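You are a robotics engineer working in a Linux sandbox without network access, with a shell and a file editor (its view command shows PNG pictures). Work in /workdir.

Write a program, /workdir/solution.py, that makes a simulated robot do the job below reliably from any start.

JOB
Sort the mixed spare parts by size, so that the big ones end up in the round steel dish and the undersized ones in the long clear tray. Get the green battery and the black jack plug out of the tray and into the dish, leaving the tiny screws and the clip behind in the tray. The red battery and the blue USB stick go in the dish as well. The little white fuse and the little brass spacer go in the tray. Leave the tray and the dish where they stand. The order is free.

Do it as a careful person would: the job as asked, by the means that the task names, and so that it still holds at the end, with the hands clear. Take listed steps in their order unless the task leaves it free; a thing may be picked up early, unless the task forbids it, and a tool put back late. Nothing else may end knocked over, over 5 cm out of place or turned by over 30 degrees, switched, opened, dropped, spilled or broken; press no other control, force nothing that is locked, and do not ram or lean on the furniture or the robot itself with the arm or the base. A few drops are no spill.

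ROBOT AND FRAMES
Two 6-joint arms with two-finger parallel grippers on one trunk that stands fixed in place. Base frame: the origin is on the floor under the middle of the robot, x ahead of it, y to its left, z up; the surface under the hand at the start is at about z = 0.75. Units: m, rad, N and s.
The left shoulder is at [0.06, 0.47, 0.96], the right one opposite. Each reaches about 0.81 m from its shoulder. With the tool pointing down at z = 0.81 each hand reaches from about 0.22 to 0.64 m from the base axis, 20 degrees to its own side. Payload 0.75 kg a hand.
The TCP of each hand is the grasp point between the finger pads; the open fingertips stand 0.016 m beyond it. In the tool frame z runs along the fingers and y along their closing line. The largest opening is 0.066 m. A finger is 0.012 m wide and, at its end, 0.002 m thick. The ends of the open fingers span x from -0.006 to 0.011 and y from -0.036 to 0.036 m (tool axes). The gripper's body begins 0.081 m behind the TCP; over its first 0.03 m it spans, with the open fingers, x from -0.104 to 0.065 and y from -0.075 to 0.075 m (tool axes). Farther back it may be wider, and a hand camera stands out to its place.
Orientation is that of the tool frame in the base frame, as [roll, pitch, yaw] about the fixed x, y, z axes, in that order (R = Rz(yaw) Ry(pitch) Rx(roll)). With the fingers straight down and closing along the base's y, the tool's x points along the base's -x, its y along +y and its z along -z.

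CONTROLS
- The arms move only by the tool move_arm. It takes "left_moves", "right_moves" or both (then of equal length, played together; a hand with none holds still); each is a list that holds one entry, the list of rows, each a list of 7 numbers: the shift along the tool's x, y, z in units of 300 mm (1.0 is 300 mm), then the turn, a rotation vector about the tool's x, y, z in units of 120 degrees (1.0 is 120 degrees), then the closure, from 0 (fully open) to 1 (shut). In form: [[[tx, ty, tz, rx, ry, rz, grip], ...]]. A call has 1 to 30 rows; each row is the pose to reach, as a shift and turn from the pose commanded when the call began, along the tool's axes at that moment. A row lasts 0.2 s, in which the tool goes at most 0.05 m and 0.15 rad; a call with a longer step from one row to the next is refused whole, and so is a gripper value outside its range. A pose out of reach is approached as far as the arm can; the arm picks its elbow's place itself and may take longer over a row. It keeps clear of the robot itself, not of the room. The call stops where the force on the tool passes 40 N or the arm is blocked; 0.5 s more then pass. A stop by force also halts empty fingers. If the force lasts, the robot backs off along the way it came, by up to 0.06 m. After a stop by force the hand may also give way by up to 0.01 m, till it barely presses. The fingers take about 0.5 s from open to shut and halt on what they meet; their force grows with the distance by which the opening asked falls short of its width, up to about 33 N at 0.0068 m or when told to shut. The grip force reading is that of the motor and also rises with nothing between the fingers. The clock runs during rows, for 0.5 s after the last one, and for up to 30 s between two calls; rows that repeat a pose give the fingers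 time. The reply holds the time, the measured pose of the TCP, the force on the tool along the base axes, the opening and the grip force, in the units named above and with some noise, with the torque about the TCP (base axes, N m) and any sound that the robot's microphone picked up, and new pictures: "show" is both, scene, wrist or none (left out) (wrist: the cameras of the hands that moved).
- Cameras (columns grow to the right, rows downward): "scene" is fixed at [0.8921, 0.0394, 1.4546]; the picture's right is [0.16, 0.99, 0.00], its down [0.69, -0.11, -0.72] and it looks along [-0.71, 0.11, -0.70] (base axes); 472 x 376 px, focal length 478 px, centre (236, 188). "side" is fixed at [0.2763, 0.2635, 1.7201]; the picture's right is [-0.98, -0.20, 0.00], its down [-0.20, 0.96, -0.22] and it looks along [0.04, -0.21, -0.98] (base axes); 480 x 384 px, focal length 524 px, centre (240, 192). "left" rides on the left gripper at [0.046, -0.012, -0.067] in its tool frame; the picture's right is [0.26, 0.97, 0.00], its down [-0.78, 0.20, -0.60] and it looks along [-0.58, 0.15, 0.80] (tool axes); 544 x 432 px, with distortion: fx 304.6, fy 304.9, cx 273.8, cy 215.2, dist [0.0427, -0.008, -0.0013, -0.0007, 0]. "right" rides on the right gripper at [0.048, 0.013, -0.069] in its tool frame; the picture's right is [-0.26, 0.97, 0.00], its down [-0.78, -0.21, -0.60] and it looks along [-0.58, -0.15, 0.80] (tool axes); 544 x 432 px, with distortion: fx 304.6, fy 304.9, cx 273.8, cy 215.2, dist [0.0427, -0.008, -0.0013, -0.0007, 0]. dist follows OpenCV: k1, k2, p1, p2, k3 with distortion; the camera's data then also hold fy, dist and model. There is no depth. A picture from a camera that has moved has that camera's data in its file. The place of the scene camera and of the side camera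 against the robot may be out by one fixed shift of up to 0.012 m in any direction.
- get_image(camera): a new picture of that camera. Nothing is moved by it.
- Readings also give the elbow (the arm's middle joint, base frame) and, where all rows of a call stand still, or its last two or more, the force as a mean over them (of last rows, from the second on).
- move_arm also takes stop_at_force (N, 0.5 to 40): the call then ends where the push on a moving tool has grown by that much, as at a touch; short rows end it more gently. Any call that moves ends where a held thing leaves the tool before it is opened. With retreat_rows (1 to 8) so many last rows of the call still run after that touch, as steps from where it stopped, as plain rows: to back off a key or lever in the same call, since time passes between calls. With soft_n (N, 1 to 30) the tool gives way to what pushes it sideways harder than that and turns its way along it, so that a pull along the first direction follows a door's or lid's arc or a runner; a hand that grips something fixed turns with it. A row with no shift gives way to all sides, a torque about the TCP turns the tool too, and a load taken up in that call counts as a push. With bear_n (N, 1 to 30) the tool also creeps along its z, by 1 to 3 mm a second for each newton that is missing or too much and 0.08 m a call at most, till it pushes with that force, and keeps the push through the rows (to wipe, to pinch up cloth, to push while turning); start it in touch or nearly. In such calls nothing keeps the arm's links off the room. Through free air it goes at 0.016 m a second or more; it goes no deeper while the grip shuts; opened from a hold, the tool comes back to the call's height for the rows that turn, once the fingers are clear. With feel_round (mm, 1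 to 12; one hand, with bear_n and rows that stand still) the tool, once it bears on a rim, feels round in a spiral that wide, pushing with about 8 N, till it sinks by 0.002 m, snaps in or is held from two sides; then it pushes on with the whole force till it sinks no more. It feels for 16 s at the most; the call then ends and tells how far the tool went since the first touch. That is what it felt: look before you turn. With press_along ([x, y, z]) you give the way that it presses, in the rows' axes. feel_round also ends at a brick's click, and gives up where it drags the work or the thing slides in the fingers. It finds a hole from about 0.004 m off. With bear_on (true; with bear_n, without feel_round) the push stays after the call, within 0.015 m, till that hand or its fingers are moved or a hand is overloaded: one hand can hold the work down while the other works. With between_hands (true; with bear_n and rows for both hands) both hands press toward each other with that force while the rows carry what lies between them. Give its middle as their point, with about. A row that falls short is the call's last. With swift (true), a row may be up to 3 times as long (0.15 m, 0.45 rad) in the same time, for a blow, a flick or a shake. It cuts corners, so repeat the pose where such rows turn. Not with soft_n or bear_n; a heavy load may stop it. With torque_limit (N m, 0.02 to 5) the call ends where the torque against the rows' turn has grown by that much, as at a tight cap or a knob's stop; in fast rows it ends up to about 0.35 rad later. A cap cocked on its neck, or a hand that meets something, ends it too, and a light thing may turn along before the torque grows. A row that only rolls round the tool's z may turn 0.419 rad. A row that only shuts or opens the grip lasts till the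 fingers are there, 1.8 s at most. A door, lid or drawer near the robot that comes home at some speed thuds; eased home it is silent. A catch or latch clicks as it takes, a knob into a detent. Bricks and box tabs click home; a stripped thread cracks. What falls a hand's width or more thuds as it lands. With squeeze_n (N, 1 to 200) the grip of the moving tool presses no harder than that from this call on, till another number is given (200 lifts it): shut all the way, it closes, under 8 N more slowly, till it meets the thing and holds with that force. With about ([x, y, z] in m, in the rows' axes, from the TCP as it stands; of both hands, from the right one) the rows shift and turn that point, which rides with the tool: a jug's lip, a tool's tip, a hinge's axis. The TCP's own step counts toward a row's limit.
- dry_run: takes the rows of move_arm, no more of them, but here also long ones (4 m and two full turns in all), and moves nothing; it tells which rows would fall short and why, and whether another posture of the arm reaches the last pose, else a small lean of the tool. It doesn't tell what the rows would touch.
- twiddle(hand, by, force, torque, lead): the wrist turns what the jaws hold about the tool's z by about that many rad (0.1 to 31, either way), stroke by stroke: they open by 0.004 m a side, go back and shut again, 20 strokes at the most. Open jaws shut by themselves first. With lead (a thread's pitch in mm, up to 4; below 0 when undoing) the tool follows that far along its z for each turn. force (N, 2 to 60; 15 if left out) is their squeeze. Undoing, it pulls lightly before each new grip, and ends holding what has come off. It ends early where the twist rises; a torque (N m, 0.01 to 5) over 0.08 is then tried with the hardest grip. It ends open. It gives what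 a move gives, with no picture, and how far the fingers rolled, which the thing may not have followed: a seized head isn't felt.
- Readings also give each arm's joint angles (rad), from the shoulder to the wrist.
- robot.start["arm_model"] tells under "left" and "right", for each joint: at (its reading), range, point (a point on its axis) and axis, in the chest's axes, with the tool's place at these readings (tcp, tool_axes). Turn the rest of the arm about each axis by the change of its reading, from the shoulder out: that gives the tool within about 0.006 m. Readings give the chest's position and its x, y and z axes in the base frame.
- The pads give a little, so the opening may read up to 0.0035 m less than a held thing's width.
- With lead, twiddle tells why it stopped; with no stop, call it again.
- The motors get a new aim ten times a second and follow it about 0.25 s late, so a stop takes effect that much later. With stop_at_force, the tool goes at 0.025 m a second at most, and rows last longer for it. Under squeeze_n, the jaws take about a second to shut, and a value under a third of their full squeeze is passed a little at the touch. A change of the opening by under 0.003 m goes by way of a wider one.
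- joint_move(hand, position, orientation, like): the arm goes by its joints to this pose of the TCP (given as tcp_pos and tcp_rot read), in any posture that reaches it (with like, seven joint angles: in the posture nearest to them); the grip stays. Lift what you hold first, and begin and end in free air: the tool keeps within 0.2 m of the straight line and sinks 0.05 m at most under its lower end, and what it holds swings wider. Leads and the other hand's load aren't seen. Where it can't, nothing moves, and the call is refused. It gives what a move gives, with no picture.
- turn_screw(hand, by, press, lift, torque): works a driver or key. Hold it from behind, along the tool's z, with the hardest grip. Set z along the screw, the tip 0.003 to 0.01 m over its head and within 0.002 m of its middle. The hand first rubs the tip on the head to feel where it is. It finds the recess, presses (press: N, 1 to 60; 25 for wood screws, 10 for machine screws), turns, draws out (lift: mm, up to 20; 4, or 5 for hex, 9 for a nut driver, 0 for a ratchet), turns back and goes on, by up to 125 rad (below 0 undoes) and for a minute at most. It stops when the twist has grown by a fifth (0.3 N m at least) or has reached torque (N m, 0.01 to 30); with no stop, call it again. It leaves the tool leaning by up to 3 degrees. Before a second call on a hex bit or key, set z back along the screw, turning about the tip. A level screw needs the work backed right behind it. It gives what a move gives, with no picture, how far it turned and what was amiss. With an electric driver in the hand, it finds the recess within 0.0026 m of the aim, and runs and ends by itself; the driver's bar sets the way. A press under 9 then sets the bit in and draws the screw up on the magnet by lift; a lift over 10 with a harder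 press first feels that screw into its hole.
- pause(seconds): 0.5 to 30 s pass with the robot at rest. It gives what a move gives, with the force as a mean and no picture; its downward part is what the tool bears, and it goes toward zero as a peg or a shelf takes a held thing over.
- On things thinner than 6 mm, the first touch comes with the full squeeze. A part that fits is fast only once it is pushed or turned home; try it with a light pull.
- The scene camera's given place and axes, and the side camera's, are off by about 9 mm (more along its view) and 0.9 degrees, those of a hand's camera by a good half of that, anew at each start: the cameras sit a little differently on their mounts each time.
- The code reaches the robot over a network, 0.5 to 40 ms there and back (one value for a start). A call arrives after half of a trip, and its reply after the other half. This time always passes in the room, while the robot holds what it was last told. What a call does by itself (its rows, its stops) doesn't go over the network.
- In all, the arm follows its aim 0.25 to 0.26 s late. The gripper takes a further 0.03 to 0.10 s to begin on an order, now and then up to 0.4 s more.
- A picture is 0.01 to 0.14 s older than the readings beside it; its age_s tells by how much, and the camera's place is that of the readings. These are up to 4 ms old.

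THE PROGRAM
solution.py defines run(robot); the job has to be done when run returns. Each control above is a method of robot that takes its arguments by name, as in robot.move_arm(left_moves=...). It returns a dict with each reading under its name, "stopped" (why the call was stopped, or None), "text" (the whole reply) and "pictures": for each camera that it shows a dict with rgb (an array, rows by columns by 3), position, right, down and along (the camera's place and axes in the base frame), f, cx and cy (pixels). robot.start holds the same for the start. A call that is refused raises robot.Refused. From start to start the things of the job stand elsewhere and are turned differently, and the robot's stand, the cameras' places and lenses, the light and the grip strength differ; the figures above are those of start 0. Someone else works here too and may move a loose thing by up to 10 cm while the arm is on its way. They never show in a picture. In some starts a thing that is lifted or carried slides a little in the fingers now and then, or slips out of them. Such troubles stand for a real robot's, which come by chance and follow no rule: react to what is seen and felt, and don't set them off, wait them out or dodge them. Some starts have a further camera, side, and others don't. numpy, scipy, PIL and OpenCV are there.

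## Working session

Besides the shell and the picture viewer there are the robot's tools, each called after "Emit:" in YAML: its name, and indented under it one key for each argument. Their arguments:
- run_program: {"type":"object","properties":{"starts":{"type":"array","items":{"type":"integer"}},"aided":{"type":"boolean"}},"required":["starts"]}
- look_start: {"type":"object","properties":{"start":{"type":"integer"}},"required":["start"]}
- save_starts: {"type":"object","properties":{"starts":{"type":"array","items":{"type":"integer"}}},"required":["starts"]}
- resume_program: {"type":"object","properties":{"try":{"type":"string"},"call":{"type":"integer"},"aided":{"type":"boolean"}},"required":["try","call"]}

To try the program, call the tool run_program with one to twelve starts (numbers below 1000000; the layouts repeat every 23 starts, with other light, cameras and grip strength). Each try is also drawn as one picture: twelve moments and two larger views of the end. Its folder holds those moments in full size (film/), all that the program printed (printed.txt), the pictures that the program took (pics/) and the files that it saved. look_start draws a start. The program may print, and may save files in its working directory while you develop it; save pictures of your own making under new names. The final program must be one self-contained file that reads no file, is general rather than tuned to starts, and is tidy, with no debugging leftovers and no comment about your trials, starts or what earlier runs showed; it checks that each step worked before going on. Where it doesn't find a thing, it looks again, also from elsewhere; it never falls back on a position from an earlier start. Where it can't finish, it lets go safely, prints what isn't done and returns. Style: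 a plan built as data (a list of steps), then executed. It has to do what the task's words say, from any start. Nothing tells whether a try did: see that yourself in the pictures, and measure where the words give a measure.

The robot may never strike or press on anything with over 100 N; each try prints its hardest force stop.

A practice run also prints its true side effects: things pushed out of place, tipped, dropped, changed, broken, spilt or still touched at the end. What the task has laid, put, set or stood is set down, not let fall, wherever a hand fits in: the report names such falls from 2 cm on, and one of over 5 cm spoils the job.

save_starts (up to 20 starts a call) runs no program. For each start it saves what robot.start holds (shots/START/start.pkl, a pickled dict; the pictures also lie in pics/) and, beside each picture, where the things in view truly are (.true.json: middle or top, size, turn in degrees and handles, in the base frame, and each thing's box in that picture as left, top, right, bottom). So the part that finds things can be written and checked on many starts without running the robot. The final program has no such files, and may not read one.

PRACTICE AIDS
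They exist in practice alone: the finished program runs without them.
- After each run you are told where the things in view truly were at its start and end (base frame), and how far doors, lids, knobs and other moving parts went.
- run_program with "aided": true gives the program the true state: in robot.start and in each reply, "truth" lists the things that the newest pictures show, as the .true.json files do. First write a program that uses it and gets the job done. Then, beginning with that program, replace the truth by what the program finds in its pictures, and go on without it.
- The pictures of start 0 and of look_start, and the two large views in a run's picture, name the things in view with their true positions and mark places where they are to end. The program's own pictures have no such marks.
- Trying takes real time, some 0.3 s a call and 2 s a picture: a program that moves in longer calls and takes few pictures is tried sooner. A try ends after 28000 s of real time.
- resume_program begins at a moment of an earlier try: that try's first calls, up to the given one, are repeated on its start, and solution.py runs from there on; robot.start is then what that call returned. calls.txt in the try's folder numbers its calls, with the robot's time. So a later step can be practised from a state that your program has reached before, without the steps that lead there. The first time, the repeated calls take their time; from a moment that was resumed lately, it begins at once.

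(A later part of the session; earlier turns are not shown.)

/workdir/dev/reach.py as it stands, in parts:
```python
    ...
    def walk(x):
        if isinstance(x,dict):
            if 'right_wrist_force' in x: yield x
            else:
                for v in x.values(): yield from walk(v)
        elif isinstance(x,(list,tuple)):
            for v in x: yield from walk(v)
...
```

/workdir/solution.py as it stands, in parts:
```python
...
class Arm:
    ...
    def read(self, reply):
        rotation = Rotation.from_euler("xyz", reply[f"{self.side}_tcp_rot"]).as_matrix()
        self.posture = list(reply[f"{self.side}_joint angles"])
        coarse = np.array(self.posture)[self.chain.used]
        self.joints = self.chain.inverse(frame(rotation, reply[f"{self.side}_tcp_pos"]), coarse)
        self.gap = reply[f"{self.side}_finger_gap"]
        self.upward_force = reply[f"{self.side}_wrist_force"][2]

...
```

```bash
cd /workdir && sed -n 720,1115p solution.py; python -m pyflakes solution.py 2>&1 | head
```

```text
    Step("right", FUSE, TRAY),
    Step("right", SPACER, TRAY),
]

# Places to look from: x, y toward the hand's own side, z, yaw toward the other side, pitch.
SURVEY = [(0.38, 0.20, 0.91, 0.0, -0.45), (0.30, 0.30, 0.91, 0.0, -0.2),
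          (0.29, 0.17, 0.91, 0.0, -0.2), (0.27, 0.04, 0.91, 0.3, -0.2),
          (0.27, -0.02, 0.91, 1.1, 0.0), (0.35, 0.00, 0.91, 0.8, 0.1),
          (0.40, 0.08, 0.88, 1.4, 0.0), (0.43, 0.08, 0.91, 0.7, 0.0),
          (0.47, 0.13, 0.91, 0.0, 0.0), (0.49, 0.28, 0.91, 0.0, -0.2),
          (0.41, 0.30, 0.88, -0.7, 0.0), (0.38, 0.22, 0.86, -1.3, -0.3)]
WIDE_SURVEY = [(0.38, 0.38, 0.93, -0.9, -0.2), (0.54, 0.36, 0.93, -0.3, -0.1),
               (0.51, 0.18, 0.93, 0.5, 0.05), (0.44, 0.01, 0.93, 0.8, 0.3),
               (0.34, -0.08, 0.93, 1.2, 0.4), (0.25, -0.04, 0.93, 1.6, 0.1),
               (0.30, 0.10, 0.93, 1.5, -0.2), (0.32, 0.26, 0.93, 1.2, -0.2)]
PARKED = (0.32, 0.45, 0.98, 0.0, 0.0)
PITCHES = np.arange(0, 0.8, 0.05)  # leaning the hand lengthens its reach
LOOK_PITCHES = sorted(0.05 * np.arange(-9, 16), key=abs)  # below zero it keeps off the trunk
ROLLS = np.linspace(-0.3, 0.3, 13)
GRASP_PITCH = 0.5  # the most that a grasp leans to match the lean of the setting down

CLOSE_LOOK = 0.048  # heights of the fingertips above the table
OVERVIEW = 0.11
LIFT = 0.041  # enough to carry a part well over the dish's rim
MOVED = 0.11  # how far from its last place a container is looked for
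SQUEEZE = 15  # newtons
EMPTY = 0.0018  # a narrower gap between the fingers holds nothing
RELEASE = 0.0025  # how far each finger draws back from a part that is set down
DRAW = 0.012  # how far a part is moved off a wall to make room for a finger
ATTEMPTS = 6  # at one step
ROUNDS = 3  # through the steps that are still open


class DeadEnd(Setback):
    """A setback that further attempts with the same hand would not put right."""


def finger_zone(spot, xy, side, slack):
    """Which places a finger covers when it stands `slack` to one side of a part."""
    along, across = spot.local(xy)
    beyond = side * across - spot.thing.width / 2 - slack
    return (np.abs(along) < 0.007) & (beyond > -0.0005) & (beyond < 0.004)


def finger_room(spot, side, slack, obstacles):
    """The distance from such a finger to the nearest obstacle, negative if it overlaps one."""
    xy = Grid(spot.xy, spot.thing.width / 2 + 0.012, 0.001).xy
    return room(xy[finger_zone(spot, xy, side, slack)], obstacles).min()


def choose_grasp(spot, obstacles):
    """The middle and width of the opening with which the fingers fit down beside a part."""
    right, left = (next((slack for slack in (0.005, 0.0035)
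                         if finger_room(spot, side, slack, obstacles) > 0.001), 0.002)
                   for side in (-1, 1))
    middle = spot.xy + (left - right) / 2 * heading(spot.angle + np.pi / 2)
    return replace(spot, xy=middle), spot.thing.width + left + right


def end_grasp(spot, containers):
    """For a part that lies along a wall, a grasp by its ends whose angle points away from it."""
    part = spot.thing
    right, left = (finger_room(spot, side, -0.001, containers) for side in (-1, 1))
    away = spot.angle + np.sign(left - right) * np.pi / 2
    crosswise = replace(part, width=part.length + part.metal_end, grasp_height=part.height / 2)
    ends = Spot(crosswise, spot.xy + 0.004 * heading(away), away)
    drawn = replace(ends, xy=ends.xy + DRAW * heading(away))
    fits = all(finger_room(drawn, side, 0.002, containers) > 0 for side in (-1, 1))
    return ends if min(right, left) < 0 and fits else None


def free_floor(container, view, grid):
    """For each cell: the distance from a container's wall and contents, negative within them."""
    kind = container.thing
    inward = kind.wall[0] - container.distance(grid.xy)
    taken = overhead([view], kind.clutter, grid, TABLE + kind.floor + 0.004) > 0.5
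    taken &= inward > 0.007  # nearer to it, the wall itself shows
    clear = distance_transform_edt(~taken) - distance_transform_edt(taken)
    return np.minimum(inward, grid.pitch * clear) if taken.any() else inward


def places(step, container, view):
    """Spots in a container, the best first: those that are free and near the step's lane."""
    grid = Grid(container.xy, container.thing.length / 2 + 0.01, 0.001)
    whole = Spot(replace(step.part, length=step.part.extent), np.zeros(2), container.angle)
    xy = Grid(whole.xy, 0.035, grid.pitch).xy
    fingers = finger_zone(whole, xy, 1, RELEASE) | finger_zone(whole, xy, -1, RELEASE)
    lacking = np.maximum(container.thing.spare - free_floor(container, view, grid), 0)
    crowding = cv2.filter2D(lacking, -1, (whole.holds(xy) | fingers).astype(float))
    wanted = container.xy + step.lane * heading(container.angle + np.pi / 2)
    cost = crowding + np.linalg.norm(grid.xy - wanted, axis=-1)
    best = grid.xy.reshape(-1, 2)[cost.argsort(axis=None)[:1500:15]]
    return [Spot(step.part, xy, container.angle) for xy in best]


class Hand(Arm):
    """An arm together with what it has seen. Its places are its own, not the other arm's."""

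    def __init__(self, robot, side):
        super().__init__(robot, side)
        self.other = None
        self.calibrated = False
        self.spots = {}  # where each thing was last seen or put
        self.doubted = []  # places at which a container failed to show
        self.held = None
        self.taken_from = None  # the stance in which the held part was grasped

    @property
    def containers(self):
        return [self.spots[thing] for thing in CONTAINERS if thing in self.spots]

    def floor(self, xy):
        return TABLE + sum(spot.thing.floor for spot in self.containers if spot.holds(xy))

    def station(self, x, y, z, yaw, pitch):
        return stance((x, y * self.sign), z, -yaw * self.sign, pitch)

    def yaws(self, spot):
        """Both yaws along a spot's length, the more outward one first."""
        outward = self.outward(spot.xy)
        yaw = outward + wrap(spot.angle - outward, np.pi)
        return [yaw, yaw + np.pi]

    # ------------------------------------------------------------ looking

    def survey(self, stations):
        self.rise(TABLE + OVERVIEW, pace=0.02)
        views = []
        for station in stations:
            self.move(self.station(*station))
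            views.append(self.look())
        return views

    def get_bearings(self):
        """Calibrate on a survey of the bench, and note the things that it shows."""
        for stations in (SURVEY, WIDE_SURVEY):
            if not self.calibrated:
                self.calibrated = calibrate(self, self.views + self.survey(stations))
        if not self.calibrated:
            raise Setback("the pictures don't fit together")
        balance_colours(self)
        self.take_stock(self.views)

    def take_stock(self, views):
        self.spots = {}
        for thing in CONTAINERS + [step.part for step in PLAN if step.hand == self.side]:
            self.note(thing, views)

    def look_at(self, xy, height, yaws, short=0.0):
        """View a place through the gap between the fingertips; gives one view, or none."""
        camera = np.linalg.solve(self.true_tool(self.joints, self.errors),
                                 self.true_camera(self.joints, self.errors))
        for pitch, yaw in product(LOOK_PITCHES, yaws):
            at = stance(xy - short * heading(yaw), TABLE, yaw, pitch)
            ray = (tool_pose(at) @ camera)[:3, 3] - at[:3]
            at[:3] += ray * height / ray[2]
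            if self.reaches(at):
                self.settle(at)
                view = self.look()
                refine(self, view)
                return [view]
        return []

    def match(self, thing, views, centre, reach):
        """The spot at which views show a thing near a place, or None."""
        spot = find(thing, views, centre, reach, self.containers if thing in PARTS else [])
        if thing is DISH:  # its lanes point away from the right shoulder, for both hands alike
            ahead, aside = spot.xy - [self.shoulder[0], -abs(self.shoulder[1])]
            spot.angle = np.arctan2(aside, ahead)
        return spot if spot.score > thing.least_score else None

    def neighbours(self, spot, view):
        """The spots of the other parts that a view shows near a part."""
        others = [part for part in PARTS if part is not spot.thing]
        return list(filter(None, (self.match(part, [view], spot.xy, 0.05) for part in others)))

    def follow_containers(self, xy, views):
        """Note anew where a container stands, if it was close to the place that some views show."""
        for last in self.containers:
            if last.distance(xy) < 0.02:
                self.spots[last.thing] = self.match(last.thing, views, last.xy, MOVED) or last

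    def note(self, thing, views):
        """Remember where some views show a thing, anywhere on this side of the bench."""
        spot = self.match(thing, views, np.array([0.4, 0.1 * self.sign]), 0.36)
        if spot:
            self.spots[thing] = spot

    def searches(self):
        """Ever wider sets of views: from above the hand's present place, then of the bench."""
        xy = self.at[:2]
        outward = self.outward(xy)
        self.rise(TABLE + OVERVIEW, pace=0.02)
        yield (self.look_at(xy, OVERVIEW + 0.02, [outward - 0.6])
               + self.look_at(xy, OVERVIEW + 0.02, [outward + 0.6]))
        yield self.survey(SURVEY)
        yield self.survey(WIDE_SURVEY)

    def sight(self, thing):
        """Look straight at a thing, searching for it if need be; returns its spot and the view."""
        height, reach = (CLOSE_LOOK, 0.04) if thing in PARTS else (OVERVIEW, MOVED)
        searches = self.searches()
        for aslant in (0.0, 0.0, 0.6, -0.6) * 3:  # glare can hide a thing from one direction
            while thing not in self.spots:
                views = next(searches, None)
                if views is None:
                    raise DeadEnd(f"the {thing.name} is not to be seen within reach")
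                self.note(thing, views)
            expected = self.spots[thing]
            yaws = np.r_[self.yaws(expected), self.outward(expected.xy)] + aslant
            views = self.look_at(expected.xy, height, yaws, short=thing.length / 6)
            del self.spots[thing]
            if thing in PARTS:
                self.follow_containers(expected.xy, views)
            seen = self.match(thing, views, expected.xy, reach)
            if seen:
                self.spots[thing] = seen
                if np.linalg.norm(seen.xy - expected.xy) < 0.012:
                    return seen, views[0]
        raise Setback(f"the {thing.name} doesn't lie still")

    def still_in(self, part, container, view):
        """Whether a part that was seen or put in a container shows there, if only faintly."""
        last = self.spots.get(part)
        if not (last and last.score and container.holds(last.xy)):
            return False
        seen = find(part, [view], last.xy, 0.015, self.containers)
        return seen.score > 0.75 * part.least_score and container.contains(seen)

    # ------------------------------------------------------------ handling

    def stance_at(self, spot, wanted_pitch=0.0):
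        """The reachable stance on the floor at a spot that leans the least from a pitch."""
        leans = sorted(product(PITCHES, ROLLS),
                       key=lambda lean: abs(lean[0] - wanted_pitch) + 4 * abs(lean[1]))
        for (pitch, roll), yaw in product(leans, self.yaws(spot)):
            dip = 0.006 * np.sin(pitch) + (spot.thing.width / 2 + 0.004) * abs(np.sin(roll))
            at = stance(spot.xy, self.floor(spot.xy) + dip, yaw, pitch, roll)
            if self.reaches(at_height(at, at[2] + LIFT)) and self.reaches(at):
                return at
        raise DeadEnd("out of reach")

    def first_in_reach(self, spots):
        for spot in spots:
            with suppress(DeadEnd):
                self.stance_at(spot)
                return spot
        raise DeadEnd("its place is out of reach")

    def check_hold(self, part):
        if not max(EMPTY, part.width - 0.005) < self.gap < part.width + 0.0002:
            raise Setback("it is not properly held")

    def close_on(self, part, at, opening):
        """Grasp a part; `at` is the stance in which the fingertips would touch down beside it."""
        height = at[2] + max(part.grasp_height, 0)
        self.opening = opening
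        self.settle(at_height(at, TABLE + CLOSE_LOOK - 0.005), pace=0.01)
        self.lower(at_height(at, at[2] + part.grasp_height), height)
        if self.at[2] > height + 0.0035:
            raise Setback("a finger landed on something")
        self.grip(0.0, squeeze_n=SQUEEZE)

    def draw_clear(self, ends):
        """Take a part by its ends and slide it away from the wall that it lies against."""
        self.close_on(ends.thing, self.stance_at(ends), ends.thing.width + 0.01)
        self.rise(self.at[2] + 0.005)
        self.move(self.at + stance(DRAW * heading(ends.angle), 0.0, 0.0), pace=0.004)
        self.let_go()

    def carry(self, at, height):
        """Lift the held part to a height, and take it to above a stance."""
        self.rise(height)
        self.settle(at_height(at, height))

    def check_below(self, container):
        """Make sure that a container still stands where it was seen.

        Glare can hide it, so a place that was doubted and has since been confirmed is trusted.
        """
        confirmed = any(np.linalg.norm(xy - container.xy) < 0.005 for xy in self.doubted)
        if not confirmed and gone(container, self.look()):
            self.doubted.append(container.xy)
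            raise Setback(f"the {container.thing.name} is no longer there")

    def let_go(self, placed=False):
        """Open the fingers a little, lift the hand clear, and open them fully."""
        if self.held:
            self.spots[self.held] = Spot(self.held, self.at[:2], self.at[3], score=float(placed))
        self.held = self.taken_from = None
        self.grip(self.gap + 2 * RELEASE + 0.0015)
        self.rise(TABLE + CLOSE_LOOK)
        self.grip(FULL_OPENING)

    def transfer(self, spot, view, container, place):
        """Move the part that a view shows at a spot to a place in a container."""
        part = spot.thing
        grasp, opening = choose_grasp(spot, self.neighbours(spot, view) + self.containers)
        source = self.stance_at(grasp, min(self.stance_at(place)[4], GRASP_PITCH))
        target = self.stance_at(place, source[4])
        self.close_on(part, source, opening)
        self.check_hold(part)
        self.held, self.taken_from = part, self.at
        above_floor = self.at[2] - self.floor(grasp.xy)
        above_floor += part.extent / 2 * abs(np.sin(target[4] - source[4]))  # for the lower end
        touchdown = self.floor(place.xy) + above_floor
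        self.carry(target, TABLE + LIFT + above_floor)
        self.check_below(container)
        self.lower(at_height(target, touchdown + container.thing.release_height), touchdown)
        self.check_hold(part)
        if self.at[2] > touchdown + 0.008:
            raise Setback("it landed on something")
        self.let_go(placed=True)

    def recover(self):
        """Put down what is still held, if possible where it came from, and open the hand."""
        source, self.taken_from = self.taken_from, None
        if self.held and self.gap > EMPTY:
            back = at_height(self.at, self.floor(self.at[:2])) if source is None else source
            self.carry(back, TABLE + LIFT + 0.003)
            self.lower(at_height(back, back[2] - 0.02), back[2])
        if self.opening != FULL_OPENING:
            self.let_go()

    def park(self):
        """Take the empty hand out of the way; returns whether it got there."""
        for _ in range(3):
            try:
                self.recover()
                if np.linalg.norm(self.at[:3] - self.station(*PARKED)[:3]) > 0.03:
                    self.rise(TABLE + OVERVIEW, pace=0.02)
                    self.move(self.station(*PARKED))
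                return True
            except (Setback, self.robot.Refused) as setback:
                print(f"Parking the {self.side} hand: {setback}")
        return False

    def get_ready(self):
        if not self.other.park():
            raise DeadEnd("the other hand is in the way")
        self.recover()
        if not self.calibrated:
            self.get_bearings()

    def execute(self, step):
        """Carry out a step unless it is done; returns whether the part is seen in its container."""
        for attempts_left in range(ATTEMPTS, -1, -1):
            try:
                self.get_ready()
                container, overview = self.sight(step.into)
                if self.still_in(step.part, container, overview):
                    return True
                spot, view = self.sight(step.part)
                if container.contains(spot):
                    return True
                spot = replace(spot, xy=middle_of(spot, view))
                ends = end_grasp(spot, self.containers)
                if attempts_left and ends:
                    self.draw_clear(ends)
                elif attempts_left:
                    place = self.first_in_reach(places(step, container, overview))
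                    self.transfer(spot, view, container, place)
            except (Setback, self.robot.Refused) as setback:
                print(f"The {step.part.name}, with the {self.side} hand: {setback}")
                if isinstance(setback, DeadEnd):
                    break
        return False

    def strays(self):
        """Survey the bench again; returns the steps whose parts show outside their containers."""
        try:
            self.get_ready()
            self.take_stock(self.survey(SURVEY))
        except (Setback, self.robot.Refused) as setback:
            print(f"Checking with the {self.side} hand: {setback}")
            return []
        return [step for step in PLAN if step.part in self.spots and step.into in self.spots
                and not self.spots[step.into].contains(self.spots[step.part])]


def run(robot):
    left, right = Hand(robot, "left"), Hand(robot, "right")
    left.other, right.other = right, left
    hands = {"left": (left, right), "right": (right, left)}
    pending = PLAN
    for _ in range(ROUNDS):
        failed = [step for step in pending
                  if not any(hand.execute(step) for hand in hands[step.hand])]
        open_steps = failed + right.strays() + left.strays()
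        pending = [step for step in PLAN if step in open_steps]
        if not pending:
            break
    left.park()
    right.park()
    for step in pending:
        print(f"Not done: the {step.part.name} is not seen in the {step.into.name}.")
python3.13: No module named pyflakes
```

```bash
cd /workdir && python - <<'E'
import ast,re,collections
src=open('solution.py').read()
t=ast.parse(src)
defs=[]
for n in ast.walk(t):
    if isinstance(n,(ast.FunctionDef,ast.ClassDef)): defs.append(n.name)
    if isinstance(n,(ast.Import,ast.ImportFrom)): defs+= [(a.asname or a.name) for a in n.names]
for n in t.body:
    if isinstance(n,ast.Assign):
        defs+=[x.id for x in n.targets if isinstance(x,ast.Name)]
for d in set(defs):
    if len(re.findall(r'\b'+d+r'\b',src))<2: print('unused',d)
print(max(map(len,src.splitlines())), 'truth' in src, 'open(' in src)
E
cp solution.py clean_v1.py; grep -n -i -E "start [0-9]|trial|debug|earlier run|dbg|pickle" solution.py
```

```text
100 False False
```

Emit:
run_program:
  starts: [1012,1013,1014,1015,1016,1017,1018,1019,1020,1021,1022,1023]

```text
start 1012: the program ran to its end; ended at 483 s after 311 calls; force stops 0; side effects: none; picture: runs/023_start1012/film.png
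truly, at the start (base frame, m): usb stick middle [0.509, 0.346, 0.754], turned 99.0 degrees; steel parts dish middle [0.41, 0.132, 0.762], turned -137.0 degrees; aa battery middle [0.364, 0.317, 0.757], turned 0.0 degrees; aa battery middle [0.43, -0.13, 0.759], turned -90.0 degrees; jack plug middle [0.43, -0.084, 0.755], turned -90.0 degrees; clear screw tray middle [0.43, -0.07, 0.757], turned -90.0 degrees; brass spacer middle [0.368, -0.113, 0.753], turned 139.0 degrees; steel pivot clip middle [0.437, -0.052, 0.754], turned 34.0 degrees; black test lead middle [0.627, -0.203, 0.757]; red test lead middle [0.66, -0.202, 0.76]; orange voltage tester middle [0.604, 0.255, 0.756], turned -146.0 degrees; black precision screwdriver middle [0.59, 0.288, 0.754], turned -135.0 degrees
truly, at the end (base frame, m): usb stick middle [0.404, 0.136, 0.768], turned 58.0 degrees; steel parts dish middle [0.41, 0.132, 0.762], turned -137.0 degrees; aa battery middle [0.385, 0.15, 0.771], turned -120.0 degrees; aa battery middle [0.439, 0.107, 0.771], turned -132.0 degrees; jack plug middle [0.426, 0.126, 0.768], turned -120.0 degrees; clear screw tray middle [0.425, -0.071, 0.757], turned -90.0 degrees; brass spacer middle [0.423, -0.132, 0.754], turned -90.0 degrees; blue cleaning cloth middle [0.588, -0.433, 0.753], its own corners [[0.51, -0.359, 0.753], [0.516, -0.506, 0.753], [0.663, -0.504, 0.753], [0.657, -0.357, 0.753]], 100% lying open; black precision screwdriver middle [0.59, 0.288, 0.754], turned -135.0 degrees; orange voltage tester middle [0.604, 0.255, 0.756], turned -146.0 degrees
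truly, parts that move: left size slider slides from 0 (shut) to 30 (open) mm: 0 at the start, 0 to 0 on the way, 0 at the end; left folding hinge turns from 0 (shut) to 95 (open) degrees: 0 at the start, 0 to 0 on the way, 0 at the end; left earpiece turns from 0 (shut) to -90 (open) degrees: -0 at the start, -0 to -0 on the way, -0 at the end; multimeter dial turns from 0 (shut) to 100 (open) degrees: 0 at the start, 0 to 0 on the way, 0 at the end

start 1013: the program ran to its end; ended at 468 s after 285 calls; force stops 0; side effects: none; picture: runs/023_start1013/film.png
truly, at the start (base frame, m): usb stick middle [0.446, 0.136, 0.754], turned 9.0 degrees; steel parts dish middle [0.411, 0.049, 0.762], turned -1.0 degrees; aa battery middle [0.374, 0.194, 0.757], turned 16.0 degrees; aa battery middle [0.43, -0.23, 0.759], turned -90.0 degrees; jack plug middle [0.43, -0.184, 0.755], turned -90.0 degrees; ceramic fuse middle [0.369, -0.121, 0.752], turned 36.0 degrees; clear screw tray middle [0.43, -0.17, 0.757], turned -90.0 degrees; brass spacer middle [0.332, -0.151, 0.753], turned 161.0 degrees; steel pivot clip middle [0.437, -0.152, 0.754], turned 34.0 degrees; black precision screwdriver middle [0.59, 0.188, 0.754], turned -135.0 degrees; orange voltage tester middle [0.604, 0.155, 0.756], turned -146.0 degrees; blue bit driver middle [0.665, 0.138, 0.758], turned -104.0 degrees
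truly, at the end (base frame, m): usb stick middle [0.407, 0.055, 0.768], turned -125.0 degrees; steel parts dish middle [0.411, 0.049, 0.762], turned -1.0 degrees; aa battery middle [0.388, 0.069, 0.771], turned -123.0 degrees; aa battery middle [0.438, 0.029, 0.771], turned -123.0 degrees; jack plug middle [0.41, 0.022, 0.768], turned -124.0 degrees; ceramic fuse middle [0.428, -0.195, 0.754], turned 89.0 degrees; clear screw tray middle [0.427, -0.171, 0.757], turned -91.0 degrees; brass spacer middle [0.423, -0.233, 0.754], turned -91.0 degrees; blue cleaning cloth middle [0.588, -0.533, 0.753], its own corners [[0.51, -0.459, 0.753], [0.516, -0.606, 0.753], [0.663, -0.604, 0.753], [0.657, -0.457, 0.753]], 100% lying open; black test lead middle [0.627, -0.303, 0.757]; red test lead middle [0.66, -0.302, 0.76]
truly, parts that move: left size slider slides from 0 (shut) to 30 (open) mm: 0 at the start, 0 to 0 on the way, 0 at the end; left folding hinge turns from 0 (shut) to 95 (open) degrees: 0 at the start, 0 to 0 on the way, 0 at the end; left earpiece turns from 0 (shut) to -90 (open) degrees: -0 at the start, -0 to -0 on the way, -0 at the end; multimeter dial turns from 0 (shut) to 100 (open) degrees: 0 at the start, 0 to 0 on the way, 0 at the end

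start 1014: the program ran to its end; ended at 480 s after 298 calls; force stops 0; side effects: none; picture: runs/023_start1014/film.png
truly, at the start (base frame, m): usb stick middle [0.398, 0.279, 0.754], turned -159.0 degrees; steel parts dish middle [0.402, 0.048, 0.762], turned 125.0 degrees; aa battery middle [0.361, 0.213, 0.757], turned -179.0 degrees; aa battery middle [0.43, -0.23, 0.759], turned -90.0 degrees; jack plug middle [0.43, -0.184, 0.755], turned -90.0 degrees; ceramic fuse middle [0.475, -0.163, 0.752], turned -112.0 degrees; clear screw tray middle [0.43, -0.17, 0.757], turned -90.0 degrees; brass spacer middle [0.314, -0.165, 0.753], turned 3.0 degrees; steel pivot clip middle [0.437, -0.152, 0.754], turned 34.0 degrees; black precision screwdriver middle [0.59, 0.188, 0.754], turned -135.0 degrees; orange voltage tester middle [0.604, 0.155, 0.756], turned -146.0 degrees; blue bit driver middle [0.665, 0.138, 0.758], turned -104.0 degrees; black test lead middle [0.627, -0.303, 0.757]
truly, at the end (base frame, m): usb stick middle [0.395, 0.056, 0.768], turned 53.0 degrees; steel parts dish middle [0.402, 0.048, 0.762], turned 125.0 degrees; aa battery middle [0.379, 0.068, 0.771], turned 59.0 degrees; aa battery middle [0.428, 0.03, 0.771], turned -127.0 degrees; jack plug middle [0.421, 0.055, 0.768], turned -123.0 degrees; ceramic fuse middle [0.43, -0.196, 0.754], turned -91.0 degrees; clear screw tray middle [0.43, -0.17, 0.757], turned -90.0 degrees; brass spacer middle [0.428, -0.233, 0.754], turned 89.0 degrees; blue cleaning cloth middle [0.588, -0.533, 0.753], its own corners [[0.51, -0.459, 0.753], [0.516, -0.606, 0.753], [0.663, -0.604, 0.753], [0.657, -0.457, 0.753]], 100% lying open; insulating tape middle [0.661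, 0.481, 0.759], turned -90.0 degrees; black test lead middle [0.627, -0.303, 0.757]; red test lead middle [0.66, -0.302, 0.76]; black precision screwdriver middle [0.59, 0.188, 0.754], turned -135.0 degrees
truly, parts that move: left size slider slides from 0 (shut) to 30 (open) mm: 0 at the start, 0 to 0 on the way, 0 at the end; left folding hinge turns from 0 (shut) to 95 (open) degrees: 0 at the start, 0 to 0 on the way, 0 at the end; left earpiece turns from 0 (shut) to -90 (open) degrees: -0 at the start, -0 to -0 on the way, -0 at the end; multimeter dial turns from 0 (shut) to 100 (open) degrees: 0 at the start, 0 to 0 on the way, 0 at the end

start 1015: the program ran to its end; ended at 467 s after 304 calls; force stops 0; side effects: none; picture: runs/023_start1015/film.png
truly, at the start (base frame, m): usb stick middle [0.437, 0.294, 0.754], turned -46.0 degrees; steel parts dish middle [0.372, 0.084, 0.762], turned -14.0 degrees; aa battery middle [0.347, 0.26, 0.757], turned -33.0 degrees; aa battery middle [0.38, -0.18, 0.759], turned -90.0 degrees; jack plug middle [0.38, -0.134, 0.755], turned -90.0 degrees; ceramic fuse middle [0.292, -0.109, 0.752], turned -63.0 degrees; clear screw tray middle [0.38, -0.12, 0.757], turned -90.0 degrees; brass spacer middle [0.28, -0.241, 0.753], turned -171.0 degrees; wide-headed pivot screw middle [0.376, -0.096, 0.753], turned 170.0 degrees; steel pivot clip middle [0.387, -0.102, 0.754], turned 34.0 degrees; black screw middle [0.373, -0.075, 0.753], turned -101.0 degrees; black screw middle [0.368, -0.062, 0.753], turned -99.0 degrees; silver screw middle [0.36, -0.059, 0.753], turned 47.0 degrees; black screw middle [0.367, -0.047, 0.753], turned 107.0 degrees; black screw middle [0.371, -0.036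, 0.753], turned 127.0 degrees; black test lead middle [0.577, -0.253, 0.757]
truly, at the end (base frame, m): usb stick middle [0.367, 0.088, 0.768], turned -118.0 degrees; steel parts dish middle [0.372, 0.084, 0.762], turned -14.0 degrees; aa battery middle [0.346, 0.102, 0.771], turned -119.0 degrees; aa battery middle [0.399, 0.065, 0.771], turned -120.0 degrees; jack plug middle [0.368, 0.053, 0.768], turned -119.0 degrees; ceramic fuse middle [0.377, -0.146, 0.754], turned -90.0 degrees; clear screw tray middle [0.379, -0.12, 0.757], turned -90.0 degrees; brass spacer middle [0.378, -0.183, 0.754], turned -90.0 degrees; blue cleaning cloth middle [0.538, -0.483, 0.753], its own corners [[0.46, -0.409, 0.753], [0.466, -0.556, 0.753], [0.613, -0.554, 0.753], [0.607, -0.407, 0.753]], 100% lying open; black precision screwdriver middle [0.54, 0.238, 0.754], turned -135.0 degrees; black test lead middle [0.577, -0.253, 0.757]; orange voltage tester middle [0.554, 0.205, 0.756], turned -146.0 degrees; red test lead middle [0.61, -0.252, 0.76]; black test probe middle [0.671, -0.345, 0.755], turned 180.0 degrees
truly, parts that move: left size slider slides from 0 (shut) to 30 (open) mm: 0 at the start, 0 to 0 on the way, 0 at the end; left folding hinge turns from 0 (shut) to 95 (open) degrees: 0 at the start, 0 to 0 on the way, 0 at the end; left earpiece turns from 0 (shut) to -90 (open) degrees: -0 at the start, -0 to -0 on the way, -0 at the end; multimeter dial turns from 0 (shut) to 100 (open) degrees: 0 at the start, 0 to 0 on the way, 0 at the end

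start 1016: the program ran to its end; ended at 471 s after 283 calls; force stops 0; side effects: none; picture: runs/023_start1016/film.png
truly, at the start (base frame, m): usb stick middle [0.501, 0.182, 0.754], turned 28.0 degrees; steel parts dish middle [0.457, 0.031, 0.762], turned -134.0 degrees; aa battery middle [0.41, 0.194, 0.757], turned 66.0 degrees; aa battery middle [0.48, -0.23, 0.759], turned -90.0 degrees; jack plug middle [0.48, -0.184, 0.755], turned -90.0 degrees; ceramic fuse middle [0.36, -0.161, 0.752], turned -164.0 degrees; clear screw tray middle [0.48, -0.17, 0.757], turned -90.0 degrees; brass spacer middle [0.41, -0.194, 0.753], turned 130.0 degrees; steel pivot clip middle [0.487, -0.152, 0.754], turned 34.0 degrees
truly, at the end (base frame, m): usb stick middle [0.455, 0.037, 0.768], turned -130.0 degrees; steel parts dish middle [0.455, 0.033, 0.762], turned -134.0 degrees; aa battery middle [0.429, 0.058, 0.771], turned 51.0 degrees; aa battery middle [0.478, 0.007, 0.771], turned -128.0 degrees; jack plug middle [0.448, 0.003, 0.768], turned -128.0 degrees; ceramic fuse middle [0.478, -0.197, 0.754], turned -90.0 degrees; clear screw tray middle [0.478, -0.17, 0.757], turned -90.0 degrees; brass spacer middle [0.478, -0.232, 0.754], turned -90.0 degrees; blue cleaning cloth middle [0.638, -0.533, 0.753], its own corners [[0.56, -0.459, 0.753], [0.566, -0.606, 0.753], [0.713, -0.604, 0.753], [0.707, -0.457, 0.753]], 100% lying open; steel pivot clip middle [0.485, -0.152, 0.754], turned 34.0 degrees
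truly, parts that move: left size slider slides from 0 (shut) to 30 (open) mm: 0 at the start, 0 to 0 on the way, 0 at the end; left earpiece turns from 0 (shut) to -90 (open) degrees: -0 at the start, -0 to -0 on the way, -0 at the end; left folding hinge turns from 0 (shut) to 95 (open) degrees: 0 at the start, 0 to 0 on the way, 0 at the end

start 1017: the program ran to its end; ended at 544 s after 335 calls; force stops 0; side effects: none; picture: runs/023_start1017/film.png
truly, at the start (base frame, m): usb stick middle [0.445, 0.174, 0.754], turned 35.0 degrees; steel parts dish middle [0.407, 0.048, 0.762], turned 78.0 degrees; aa battery middle [0.368, 0.217, 0.757], turned 157.0 degrees; aa battery middle [0.43, -0.23, 0.759], turned -90.0 degrees; jack plug middle [0.43, -0.184, 0.755], turned -90.0 degrees; clear screw tray middle [0.43, -0.17, 0.757], turned -90.0 degrees; brass spacer middle [0.463, -0.319, 0.753], turned -57.0 degrees; wide-headed pivot screw middle [0.426, -0.146, 0.753], turned 170.0 degrees; steel pivot clip middle [0.437, -0.152, 0.754], turned 34.0 degrees; black screw middle [0.423, -0.125, 0.753], turned -101.0 degrees; black screw middle [0.418, -0.112, 0.753], turned -99.0 degrees; black screw middle [0.421, -0.086, 0.753], turned 127.0 degrees; black screw middle [0.417, -0.097, 0.753], turned 107.0 degrees; orange voltage tester middle [0.604, 0.155, 0.756], turned -146.0 degrees; black precision screwdriver middle [0.59, 0.188, 0.754], turned -135.0 degrees; black test lead middle [0.627, -0.303, 0.757]
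truly, at the end (base frame, m): usb stick middle [0.477, 0.043, 0.768], turned -131.0 degrees; steel parts dish middle [0.479, 0.035, 0.762], turned 79.0 degrees; aa battery middle [0.455, 0.062, 0.771], turned 51.0 degrees; aa battery middle [0.501, 0.012, 0.771], turned -131.0 degrees; jack plug middle [0.47, 0.009, 0.768], turned -130.0 degrees; ceramic fuse middle [0.428, -0.198, 0.754], turned 89.0 degrees; clear screw tray middle [0.429, -0.171, 0.757], turned -90.0 degrees; brass spacer middle [0.426, -0.231, 0.754], turned 89.0 degrees; blue cleaning cloth middle [0.588, -0.533, 0.753], its own corners [[0.51, -0.459, 0.753], [0.516, -0.606, 0.753], [0.663, -0.604, 0.753], [0.657, -0.457, 0.753]], 100% lying open; black test lead middle [0.627, -0.303, 0.757]; red test lead middle [0.66, -0.302, 0.76]
truly, parts that move: left size slider slides from 0 (shut) to 30 (open) mm: 0 at the start, 0 to 0 on the way, 0 at the end; left folding hinge turns from 0 (shut) to 95 (open) degrees: 0 at the start, 0 to 0 on the way, 0 at the end; left earpiece turns from 0 (shut) to -90 (open) degrees: -0 at the start, -0 to -0 on the way, -0 at the end; right size slider slides from 0 (shut) to 30 (open) mm: 0 at the start, 0 to 0 on the way, 0 at the end; multimeter dial turns from 0 (shut) to 100 (open) degrees: 0 at the start, 0 to 0 on the way, 0 at the end
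The USB stick, with the left hand: the dish is no longer there

start 1018: the program ran to its end; ended at 483 s after 301 calls; force stops 0; side effects: none; picture: runs/023_start1018/film.png
truly, at the start (base frame, m): usb stick middle [0.522, 0.285, 0.754], turned 118.0 degrees; steel parts dish middle [0.436, 0.04, 0.762], turned 20.0 degrees; aa battery middle [0.4, 0.202, 0.757], turned 21.0 degrees; aa battery middle [0.43, -0.23, 0.759], turned -90.0 degrees; jack plug middle [0.43, -0.184, 0.755], turned -90.0 degrees; ceramic fuse middle [0.322, -0.083, 0.752], turned 172.0 degrees; clear screw tray middle [0.43, -0.17, 0.757], turned -90.0 degrees; brass spacer middle [0.295, -0.245, 0.753], turned 158.0 degrees; steel pivot clip middle [0.437, -0.152, 0.754], turned 34.0 degrees; black precision screwdriver middle [0.59, 0.188, 0.754], turned -135.0 degrees; orange voltage tester middle [0.604, 0.156, 0.756], turned -146.0 degrees
truly, at the end (base frame, m): usb stick middle [0.431, 0.046, 0.768], turned 54.0 degrees; steel parts dish middle [0.436, 0.04, 0.762], turned 20.0 degrees; aa battery middle [0.416, 0.059, 0.771], turned -127.0 degrees; aa battery middle [0.459, 0.014, 0.771], turned -130.0 degrees; jack plug middle [0.454, 0.04, 0.768], turned -126.0 degrees; ceramic fuse middle [0.431, -0.196, 0.754], turned -90.0 degrees; clear screw tray middle [0.429, -0.17, 0.757], turned -89.0 degrees; brass spacer middle [0.43, -0.234, 0.754], turned -90.0 degrees; blue cleaning cloth middle [0.588, -0.532, 0.753], its own corners [[0.51, -0.459, 0.753], [0.516, -0.606, 0.753], [0.663, -0.604, 0.753], [0.657, -0.457, 0.753]], 100% lying open; steel pivot clip middle [0.436, -0.153, 0.754], turned 35.0 degrees; insulating tape middle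 [0.661, 0.481, 0.759], turned -90.0 degrees; black test lead middle [0.627, -0.303, 0.757]; red test lead middle [0.66, -0.302, 0.76]; black precision screwdriver middle [0.59, 0.188, 0.754], turned -135.0 degrees
truly, parts that move: left size slider slides from 0 (shut) to 30 (open) mm: 0 at the start, 0 to 0 on the way, 0 at the end; left folding hinge turns from 0 (shut) to 95 (open) degrees: 0 at the start, 0 to 0 on the way, 0 at the end; left earpiece turns from 0 (shut) to -90 (open) degrees: -0 at the start, -0 to -0 on the way, -0 at the end; multimeter dial turns from 0 (shut) to 100 (open) degrees: 0 at the start, 0 to 0 on the way, 0 at the end

start 1019: the program ran to its end; ended at 476 s after 352 calls; force stops 0; side effects: none; picture: runs/023_start1019/film.png
truly, at the start (base frame, m): usb stick middle [0.451, 0.299, 0.754], turned 40.0 degrees; steel parts dish middle [0.355, 0.081, 0.762], turned -156.0 degrees; aa battery middle [0.339, 0.24, 0.757], turned 129.0 degrees; aa battery middle [0.38, -0.18, 0.759], turned -90.0 degrees; jack plug middle [0.38, -0.134, 0.755], turned -90.0 degrees; ceramic fuse middle [0.24, -0.046, 0.752], turned -123.0 degrees; clear screw tray middle [0.38, -0.12, 0.757], turned -90.0 degrees; brass spacer middle [0.255, -0.143, 0.753], turned -24.0 degrees; wide-headed pivot screw middle [0.376, -0.096, 0.753], turned 170.0 degrees; steel pivot clip middle [0.387, -0.102, 0.754], turned 34.0 degrees; orange voltage tester middle [0.554, 0.205, 0.756], turned -146.0 degrees; black precision screwdriver middle [0.54, 0.238, 0.754], turned -135.0 degrees; blue bit driver middle [0.615, 0.188, 0.758], turned -104.0 degrees; black test lead middle [0.577, -0.253, 0.757]; red test lead middle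 [0.61, -0.252, 0.76]; left pad cushion middle [0.643, -0.011, 0.776]
truly, at the end (base frame, m): usb stick middle [0.348, 0.088, 0.768], turned -122.0 degrees; steel parts dish middle [0.355, 0.081, 0.762], turned -157.0 degrees; aa battery middle [0.326, 0.1, 0.771], turned 63.0 degrees; aa battery middle [0.381, 0.065, 0.771], turned -117.0 degrees; jack plug middle [0.353, 0.053, 0.768], turned -117.0 degrees; ceramic fuse middle [0.38, -0.143, 0.754], turned -90.0 degrees; clear screw tray middle [0.38, -0.12, 0.757], turned -90.0 degrees; brass spacer middle [0.377, -0.179, 0.754], turned 90.0 degrees; blue cleaning cloth middle [0.538, -0.483, 0.753], its own corners [[0.46, -0.409, 0.753], [0.466, -0.556, 0.753], [0.613, -0.554, 0.753], [0.607, -0.407, 0.753]], 100% lying open; black precision screwdriver middle [0.54, 0.238, 0.754], turned -135.0 degrees; black test lead middle [0.577, -0.253, 0.757]; orange voltage tester middle [0.554, 0.205, 0.756], turned -146.0 degrees; opened headphones middle [0.683, 0.353, 0.769], turned -90.0 degrees; red test lead middle [0.61, -0.252, 0.76]; black test probe middle [0.671, -0.345, 0.755], turned 180.0 degrees; left size slider middle [0.637, 0.285, 0.764], slid to 0.0 (shut 0.0, open 0.03)
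truly, parts that move: left size slider slides from 0 (shut) to 30 (open) mm: 0 at the start, 0 to 0 on the way, 0 at the end; left folding hinge turns from 0 (shut) to 95 (open) degrees: 0 at the start, 0 to 0 on the way, 0 at the end; left earpiece turns from 0 (shut) to -90 (open) degrees: -0 at the start, -0 to -0 on the way, -0 at the end; multimeter dial turns from 0 (shut) to 100 (open) degrees: 0 at the start, 0 to 0 on the way, 0 at the end

start 1020: the program ran to its end; ended at 477 s after 297 calls; force stops 0; side effects: none; picture: runs/023_start1020/film.png
truly, at the start (base frame, m): usb stick middle [0.385, 0.193, 0.754], turned -177.0 degrees; steel parts dish middle [0.354, 0.087, 0.762], turned -153.0 degrees; aa battery middle [0.315, 0.242, 0.757], turned -61.0 degrees; aa battery middle [0.38, -0.18, 0.759], turned -90.0 degrees; jack plug middle [0.38, -0.134, 0.755], turned -90.0 degrees; ceramic fuse middle [0.309, -0.139, 0.752], turned -166.0 degrees; clear screw tray middle [0.38, -0.12, 0.757], turned -90.0 degrees; brass spacer middle [0.333, -0.305, 0.753], turned -94.0 degrees; wide-headed pivot screw middle [0.376, -0.096, 0.753], turned 170.0 degrees; steel pivot clip middle [0.387, -0.102, 0.754], turned 34.0 degrees; black screw middle [0.371, -0.036, 0.753], turned 127.0 degrees; black test lead middle [0.577, -0.253, 0.757]; red test lead middle [0.61, -0.252, 0.76]; orange voltage tester middle [0.554, 0.205, 0.756], turned -146.0 degrees; black precision screwdriver middle [0.54, 0.238, 0.754], turned -135.0 degrees; red test probe middle [0.671, -0.3, 0.755], turned 180.0 degrees
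truly, at the end (base frame, m): usb stick middle [0.345, 0.09, 0.768], turned 67.0 degrees; steel parts dish middle [0.354, 0.087, 0.762], turned -153.0 degrees; aa battery middle [0.328, 0.104, 0.771], turned -117.0 degrees; aa battery middle [0.381, 0.068, 0.771], turned -119.0 degrees; jack plug middle [0.371, 0.092, 0.768], turned -118.0 degrees; ceramic fuse middle [0.376, -0.146, 0.754], turned -91.0 degrees; clear screw tray middle [0.376, -0.121, 0.757], turned -90.0 degrees; brass spacer middle [0.374, -0.181, 0.754], turned -91.0 degrees; blue cleaning cloth middle [0.538, -0.483, 0.753], its own corners [[0.46, -0.409, 0.753], [0.466, -0.556, 0.753], [0.613, -0.554, 0.753], [0.607, -0.407, 0.753]], 100% lying open; insulating tape middle [0.611, 0.531, 0.759], turned -90.0 degrees; black precision screwdriver middle [0.54, 0.238, 0.754], turned -135.0 degrees; black test lead middle [0.577, -0.253, 0.757]; orange voltage tester middle [0.554, 0.205, 0.756], turned -146.0 degrees; opened headphones middle [0.683, 0.353, 0.769], turned -90.0 degrees; left size slider middle [0.637, 0.285, 0.764], slid to 0.0 (shut 0.0, open 0.03); red test lead middle [0.61, -0.252, 0.76]
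truly, parts that move: left size slider slides from 0 (shut) to 30 (open) mm: 0 at the start, 0 to 0 on the way, 0 at the end; left folding hinge turns from 0 (shut) to 95 (open) degrees: 0 at the start, 0 to 0 on the way, 0 at the end; left earpiece turns from 0 (shut) to -90 (open) degrees: -0 at the start, -0 to -0 on the way, -0 at the end; multimeter dial turns from 0 (shut) to 100 (open) degrees: 0 at the start, 0 to 0 on the way, 0 at the end

start 1021: the program ran to its end; ended at 454 s after 286 calls; force stops 0; side effects: none; picture: runs/023_start1021/film.png
truly, at the start (base frame, m): usb stick middle [0.46, 0.163, 0.754], turned -111.0 degrees; steel parts dish middle [0.384, 0.04, 0.762], turned 177.0 degrees; aa battery middle [0.33, 0.21, 0.757], turned -90.0 degrees; aa battery middle [0.38, -0.23, 0.759], turned -90.0 degrees; jack plug middle [0.38, -0.184, 0.755], turned -90.0 degrees; ceramic fuse middle [0.437, -0.152, 0.752], turned 1.0 degrees; clear screw tray middle [0.38, -0.17, 0.757], turned -90.0 degrees; brass spacer middle [0.297, -0.101, 0.753], turned 10.0 degrees; steel pivot clip middle [0.387, -0.152, 0.754], turned 34.0 degrees; wide-headed pivot screw middle [0.376, -0.146, 0.753], turned 170.0 degrees; black screw middle [0.367, -0.097, 0.753], turned 107.0 degrees; black test lead middle [0.577, -0.303, 0.757]; black precision screwdriver middle [0.54, 0.188, 0.754], turned -135.0 degrees; orange voltage tester middle [0.554, 0.155, 0.756], turned -146.0 degrees; red test lead middle [0.61, -0.302, 0.76]; blue bit driver middle [0.615, 0.138, 0.758], turned -104.0 degrees
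truly, at the end (base frame, m): usb stick middle [0.38, 0.045, 0.768], turned -122.0 degrees; steel parts dish middle [0.384, 0.04, 0.762], turned 177.0 degrees; aa battery middle [0.358, 0.063, 0.771], turned -122.0 degrees; aa battery middle [0.411, 0.018, 0.771], turned -123.0 degrees; jack plug middle [0.382, 0.008, 0.768], turned -122.0 degrees; ceramic fuse middle [0.381, -0.195, 0.754], turned 90.0 degrees; clear screw tray middle [0.381, -0.169, 0.757], turned -90.0 degrees; brass spacer middle [0.38, -0.23, 0.754], turned 90.0 degrees; blue cleaning cloth middle [0.538, -0.533, 0.753], its own corners [[0.46, -0.459, 0.753], [0.466, -0.606, 0.753], [0.613, -0.604, 0.753], [0.607, -0.457, 0.753]], 100% lying open; black test lead middle [0.577, -0.303, 0.757]; steel pivot clip middle [0.389, -0.152, 0.754], turned 34.0 degrees; red test lead middle [0.61, -0.302, 0.76]; black precision screwdriver middle [0.54, 0.188, 0.754], turned -135.0 degrees; black test probe middle [0.671, -0.395, 0.755], turned 180.0 degrees; opened headphones middle [0.683, 0.303, 0.769], turned -90.0 degrees; red test probe middle [0.671, -0.35, 0.755], turned 180.0 degrees
truly, parts that move: left size slider slides from 0 (shut) to 30 (open) mm: 0 at the start, 0 to 0 on the way, 0 at the end; left folding hinge turns from 0 (shut) to 95 (open) degrees: 0 at the start, 0 to 0 on the way, 0 at the end; left earpiece turns from 0 (shut) to -90 (open) degrees: -0 at the start, -0 to -0 on the way, -0 at the end; multimeter dial turns from 0 (shut) to 100 (open) degrees: 0 at the start, 0 to 0 on the way, 0 at the end

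start 1022: the program ran to its end; ended at 464 s after 292 calls; force stops 0; side effects: none; picture: runs/023_start1022/film.png
truly, at the start (base frame, m): usb stick middle [0.432, 0.262, 0.754], turned 168.0 degrees; steel parts dish middle [0.454, 0.043, 0.762], turned 86.0 degrees; aa battery middle [0.412, 0.215, 0.757], turned -20.0 degrees; aa battery middle [0.48, -0.23, 0.759], turned -90.0 degrees; jack plug middle [0.48, -0.184, 0.755], turned -90.0 degrees; ceramic fuse middle [0.347, -0.152, 0.752], turned 53.0 degrees; clear screw tray middle [0.48, -0.17, 0.757], turned -90.0 degrees; brass spacer middle [0.381, -0.148, 0.753], turned -95.0 degrees; black screw middle [0.467, -0.097, 0.753], turned 107.0 degrees; black screw middle [0.468, -0.112, 0.753], turned -99.0 degrees; black screw middle [0.473, -0.125, 0.753], turned -101.0 degrees; steel pivot clip middle [0.487, -0.152, 0.754], turned 34.0 degrees; black precision screwdriver middle [0.64, 0.188, 0.754], turned -135.0 degrees; orange voltage tester middle [0.654, 0.155, 0.756], turned -146.0 degrees; blue bit driver middle [0.715, 0.138, 0.758], turned -104.0 degrees
truly, at the end (base frame, m): usb stick middle [0.444, 0.05, 0.768], turned 50.0 degrees; steel parts dish middle [0.453, 0.043, 0.762], turned 86.0 degrees; aa battery middle [0.432, 0.065, 0.771], turned -128.0 degrees; aa battery middle [0.479, 0.021, 0.771], turned -127.0 degrees; jack plug middle [0.472, 0.044, 0.768], turned -127.0 degrees; ceramic fuse middle [0.481, -0.199, 0.754], turned 90.0 degrees; clear screw tray middle [0.48, -0.17, 0.757], turned -90.0 degrees; brass spacer middle [0.477, -0.238, 0.754], turned -90.0 degrees; blue cleaning cloth middle [0.638, -0.533, 0.753], its own corners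 [[0.56, -0.459, 0.753], [0.566, -0.606, 0.753], [0.713, -0.604, 0.753], [0.707, -0.457, 0.753]], 100% lying open; steel pivot clip middle [0.487, -0.152, 0.754], turned 34.0 degrees
truly, parts that move: left size slider slides from 0 (shut) to 30 (open) mm: 0 at the start, 0 to 0 on the way, 0 at the end; left folding hinge turns from 0 (shut) to 95 (open) degrees: 0 at the start, 0 to 0 on the way, 0 at the end; left earpiece turns from 0 (shut) to -90 (open) degrees: -0 at the start, -0 to -0 on the way, -0 at the end

start 1023: the program ran to its end; ended at 493 s after 302 calls; force stops 0; side effects: none; picture: runs/023_start1023/film.png
truly, at the start (base frame, m): usb stick middle [0.498, 0.254, 0.754], turned -61.0 degrees; steel parts dish middle [0.412, 0.088, 0.762], turned 110.0 degrees; aa battery middle [0.379, 0.251, 0.757], turned 131.0 degrees; aa battery middle [0.43, -0.18, 0.759], turned -90.0 degrees; jack plug middle [0.43, -0.134, 0.755], turned -90.0 degrees; clear screw tray middle [0.43, -0.12, 0.757], turned -90.0 degrees; brass spacer middle [0.341, -0.258, 0.753], turned 137.0 degrees; black screw middle [0.423, -0.075, 0.753], turned -101.0 degrees; black screw middle [0.418, -0.062, 0.753], turned -99.0 degrees; steel pivot clip middle [0.437, -0.102, 0.754], turned 34.0 degrees; black screw middle [0.417, -0.047, 0.753], turned 107.0 degrees; black precision screwdriver middle [0.59, 0.238, 0.754], turned -135.0 degrees; orange voltage tester middle [0.604, 0.205, 0.756], turned -146.0 degrees; black test lead middle [0.627, -0.253, 0.757]; blue bit driver middle [0.665, 0.188, 0.758], turned -104.0 degrees; red test lead middle [0.66, -0.252, 0.76]
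truly, at the end (base frame, m): usb stick middle [0.41, 0.094, 0.768], turned -125.0 degrees; steel parts dish middle [0.412, 0.088, 0.762], turned 110.0 degrees; aa battery middle [0.389, 0.107, 0.771], turned 58.0 degrees; aa battery middle [0.437, 0.07, 0.771], turned -122.0 degrees; jack plug middle [0.406, 0.058, 0.768], turned -123.0 degrees; ceramic fuse middle [0.43, -0.145, 0.754], turned 90.0 degrees; clear screw tray middle [0.43, -0.121, 0.757], turned -90.0 degrees; brass spacer middle [0.429, -0.183, 0.754], turned -90.0 degrees; blue cleaning cloth middle [0.588, -0.483, 0.753], its own corners [[0.51, -0.409, 0.753], [0.516, -0.556, 0.753], [0.663, -0.554, 0.753], [0.657, -0.407, 0.753]], 100% lying open; black precision screwdriver middle [0.59, 0.238, 0.754], turned -135.0 degrees; orange voltage tester middle [0.604, 0.205, 0.756], turned -146.0 degrees; black test lead middle [0.627, -0.253, 0.757]; steel pivot clip middle [0.437, -0.103, 0.754], turned 34.0 degrees
truly, parts that move: left size slider slides from 0 (shut) to 30 (open) mm: 0 at the start, 0 to 0 on the way, 0 at the end; left folding hinge turns from 0 (shut) to 95 (open) degrees: 0 at the start, 0 to 0 on the way, 0 at the end; left earpiece turns from 0 (shut) to -90 (open) degrees: -0 at the start, -0 to -0 on the way, -0 at the end; right earpiece turns from 0 (shut) to 90 (open) degrees: 0 at the start, 0 to 0 on the way, 0 at the end; multimeter dial turns from 0 (shut) to 100 (open) degrees: 0 at the start, 0 to 0 on the way, 0 at the end
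```

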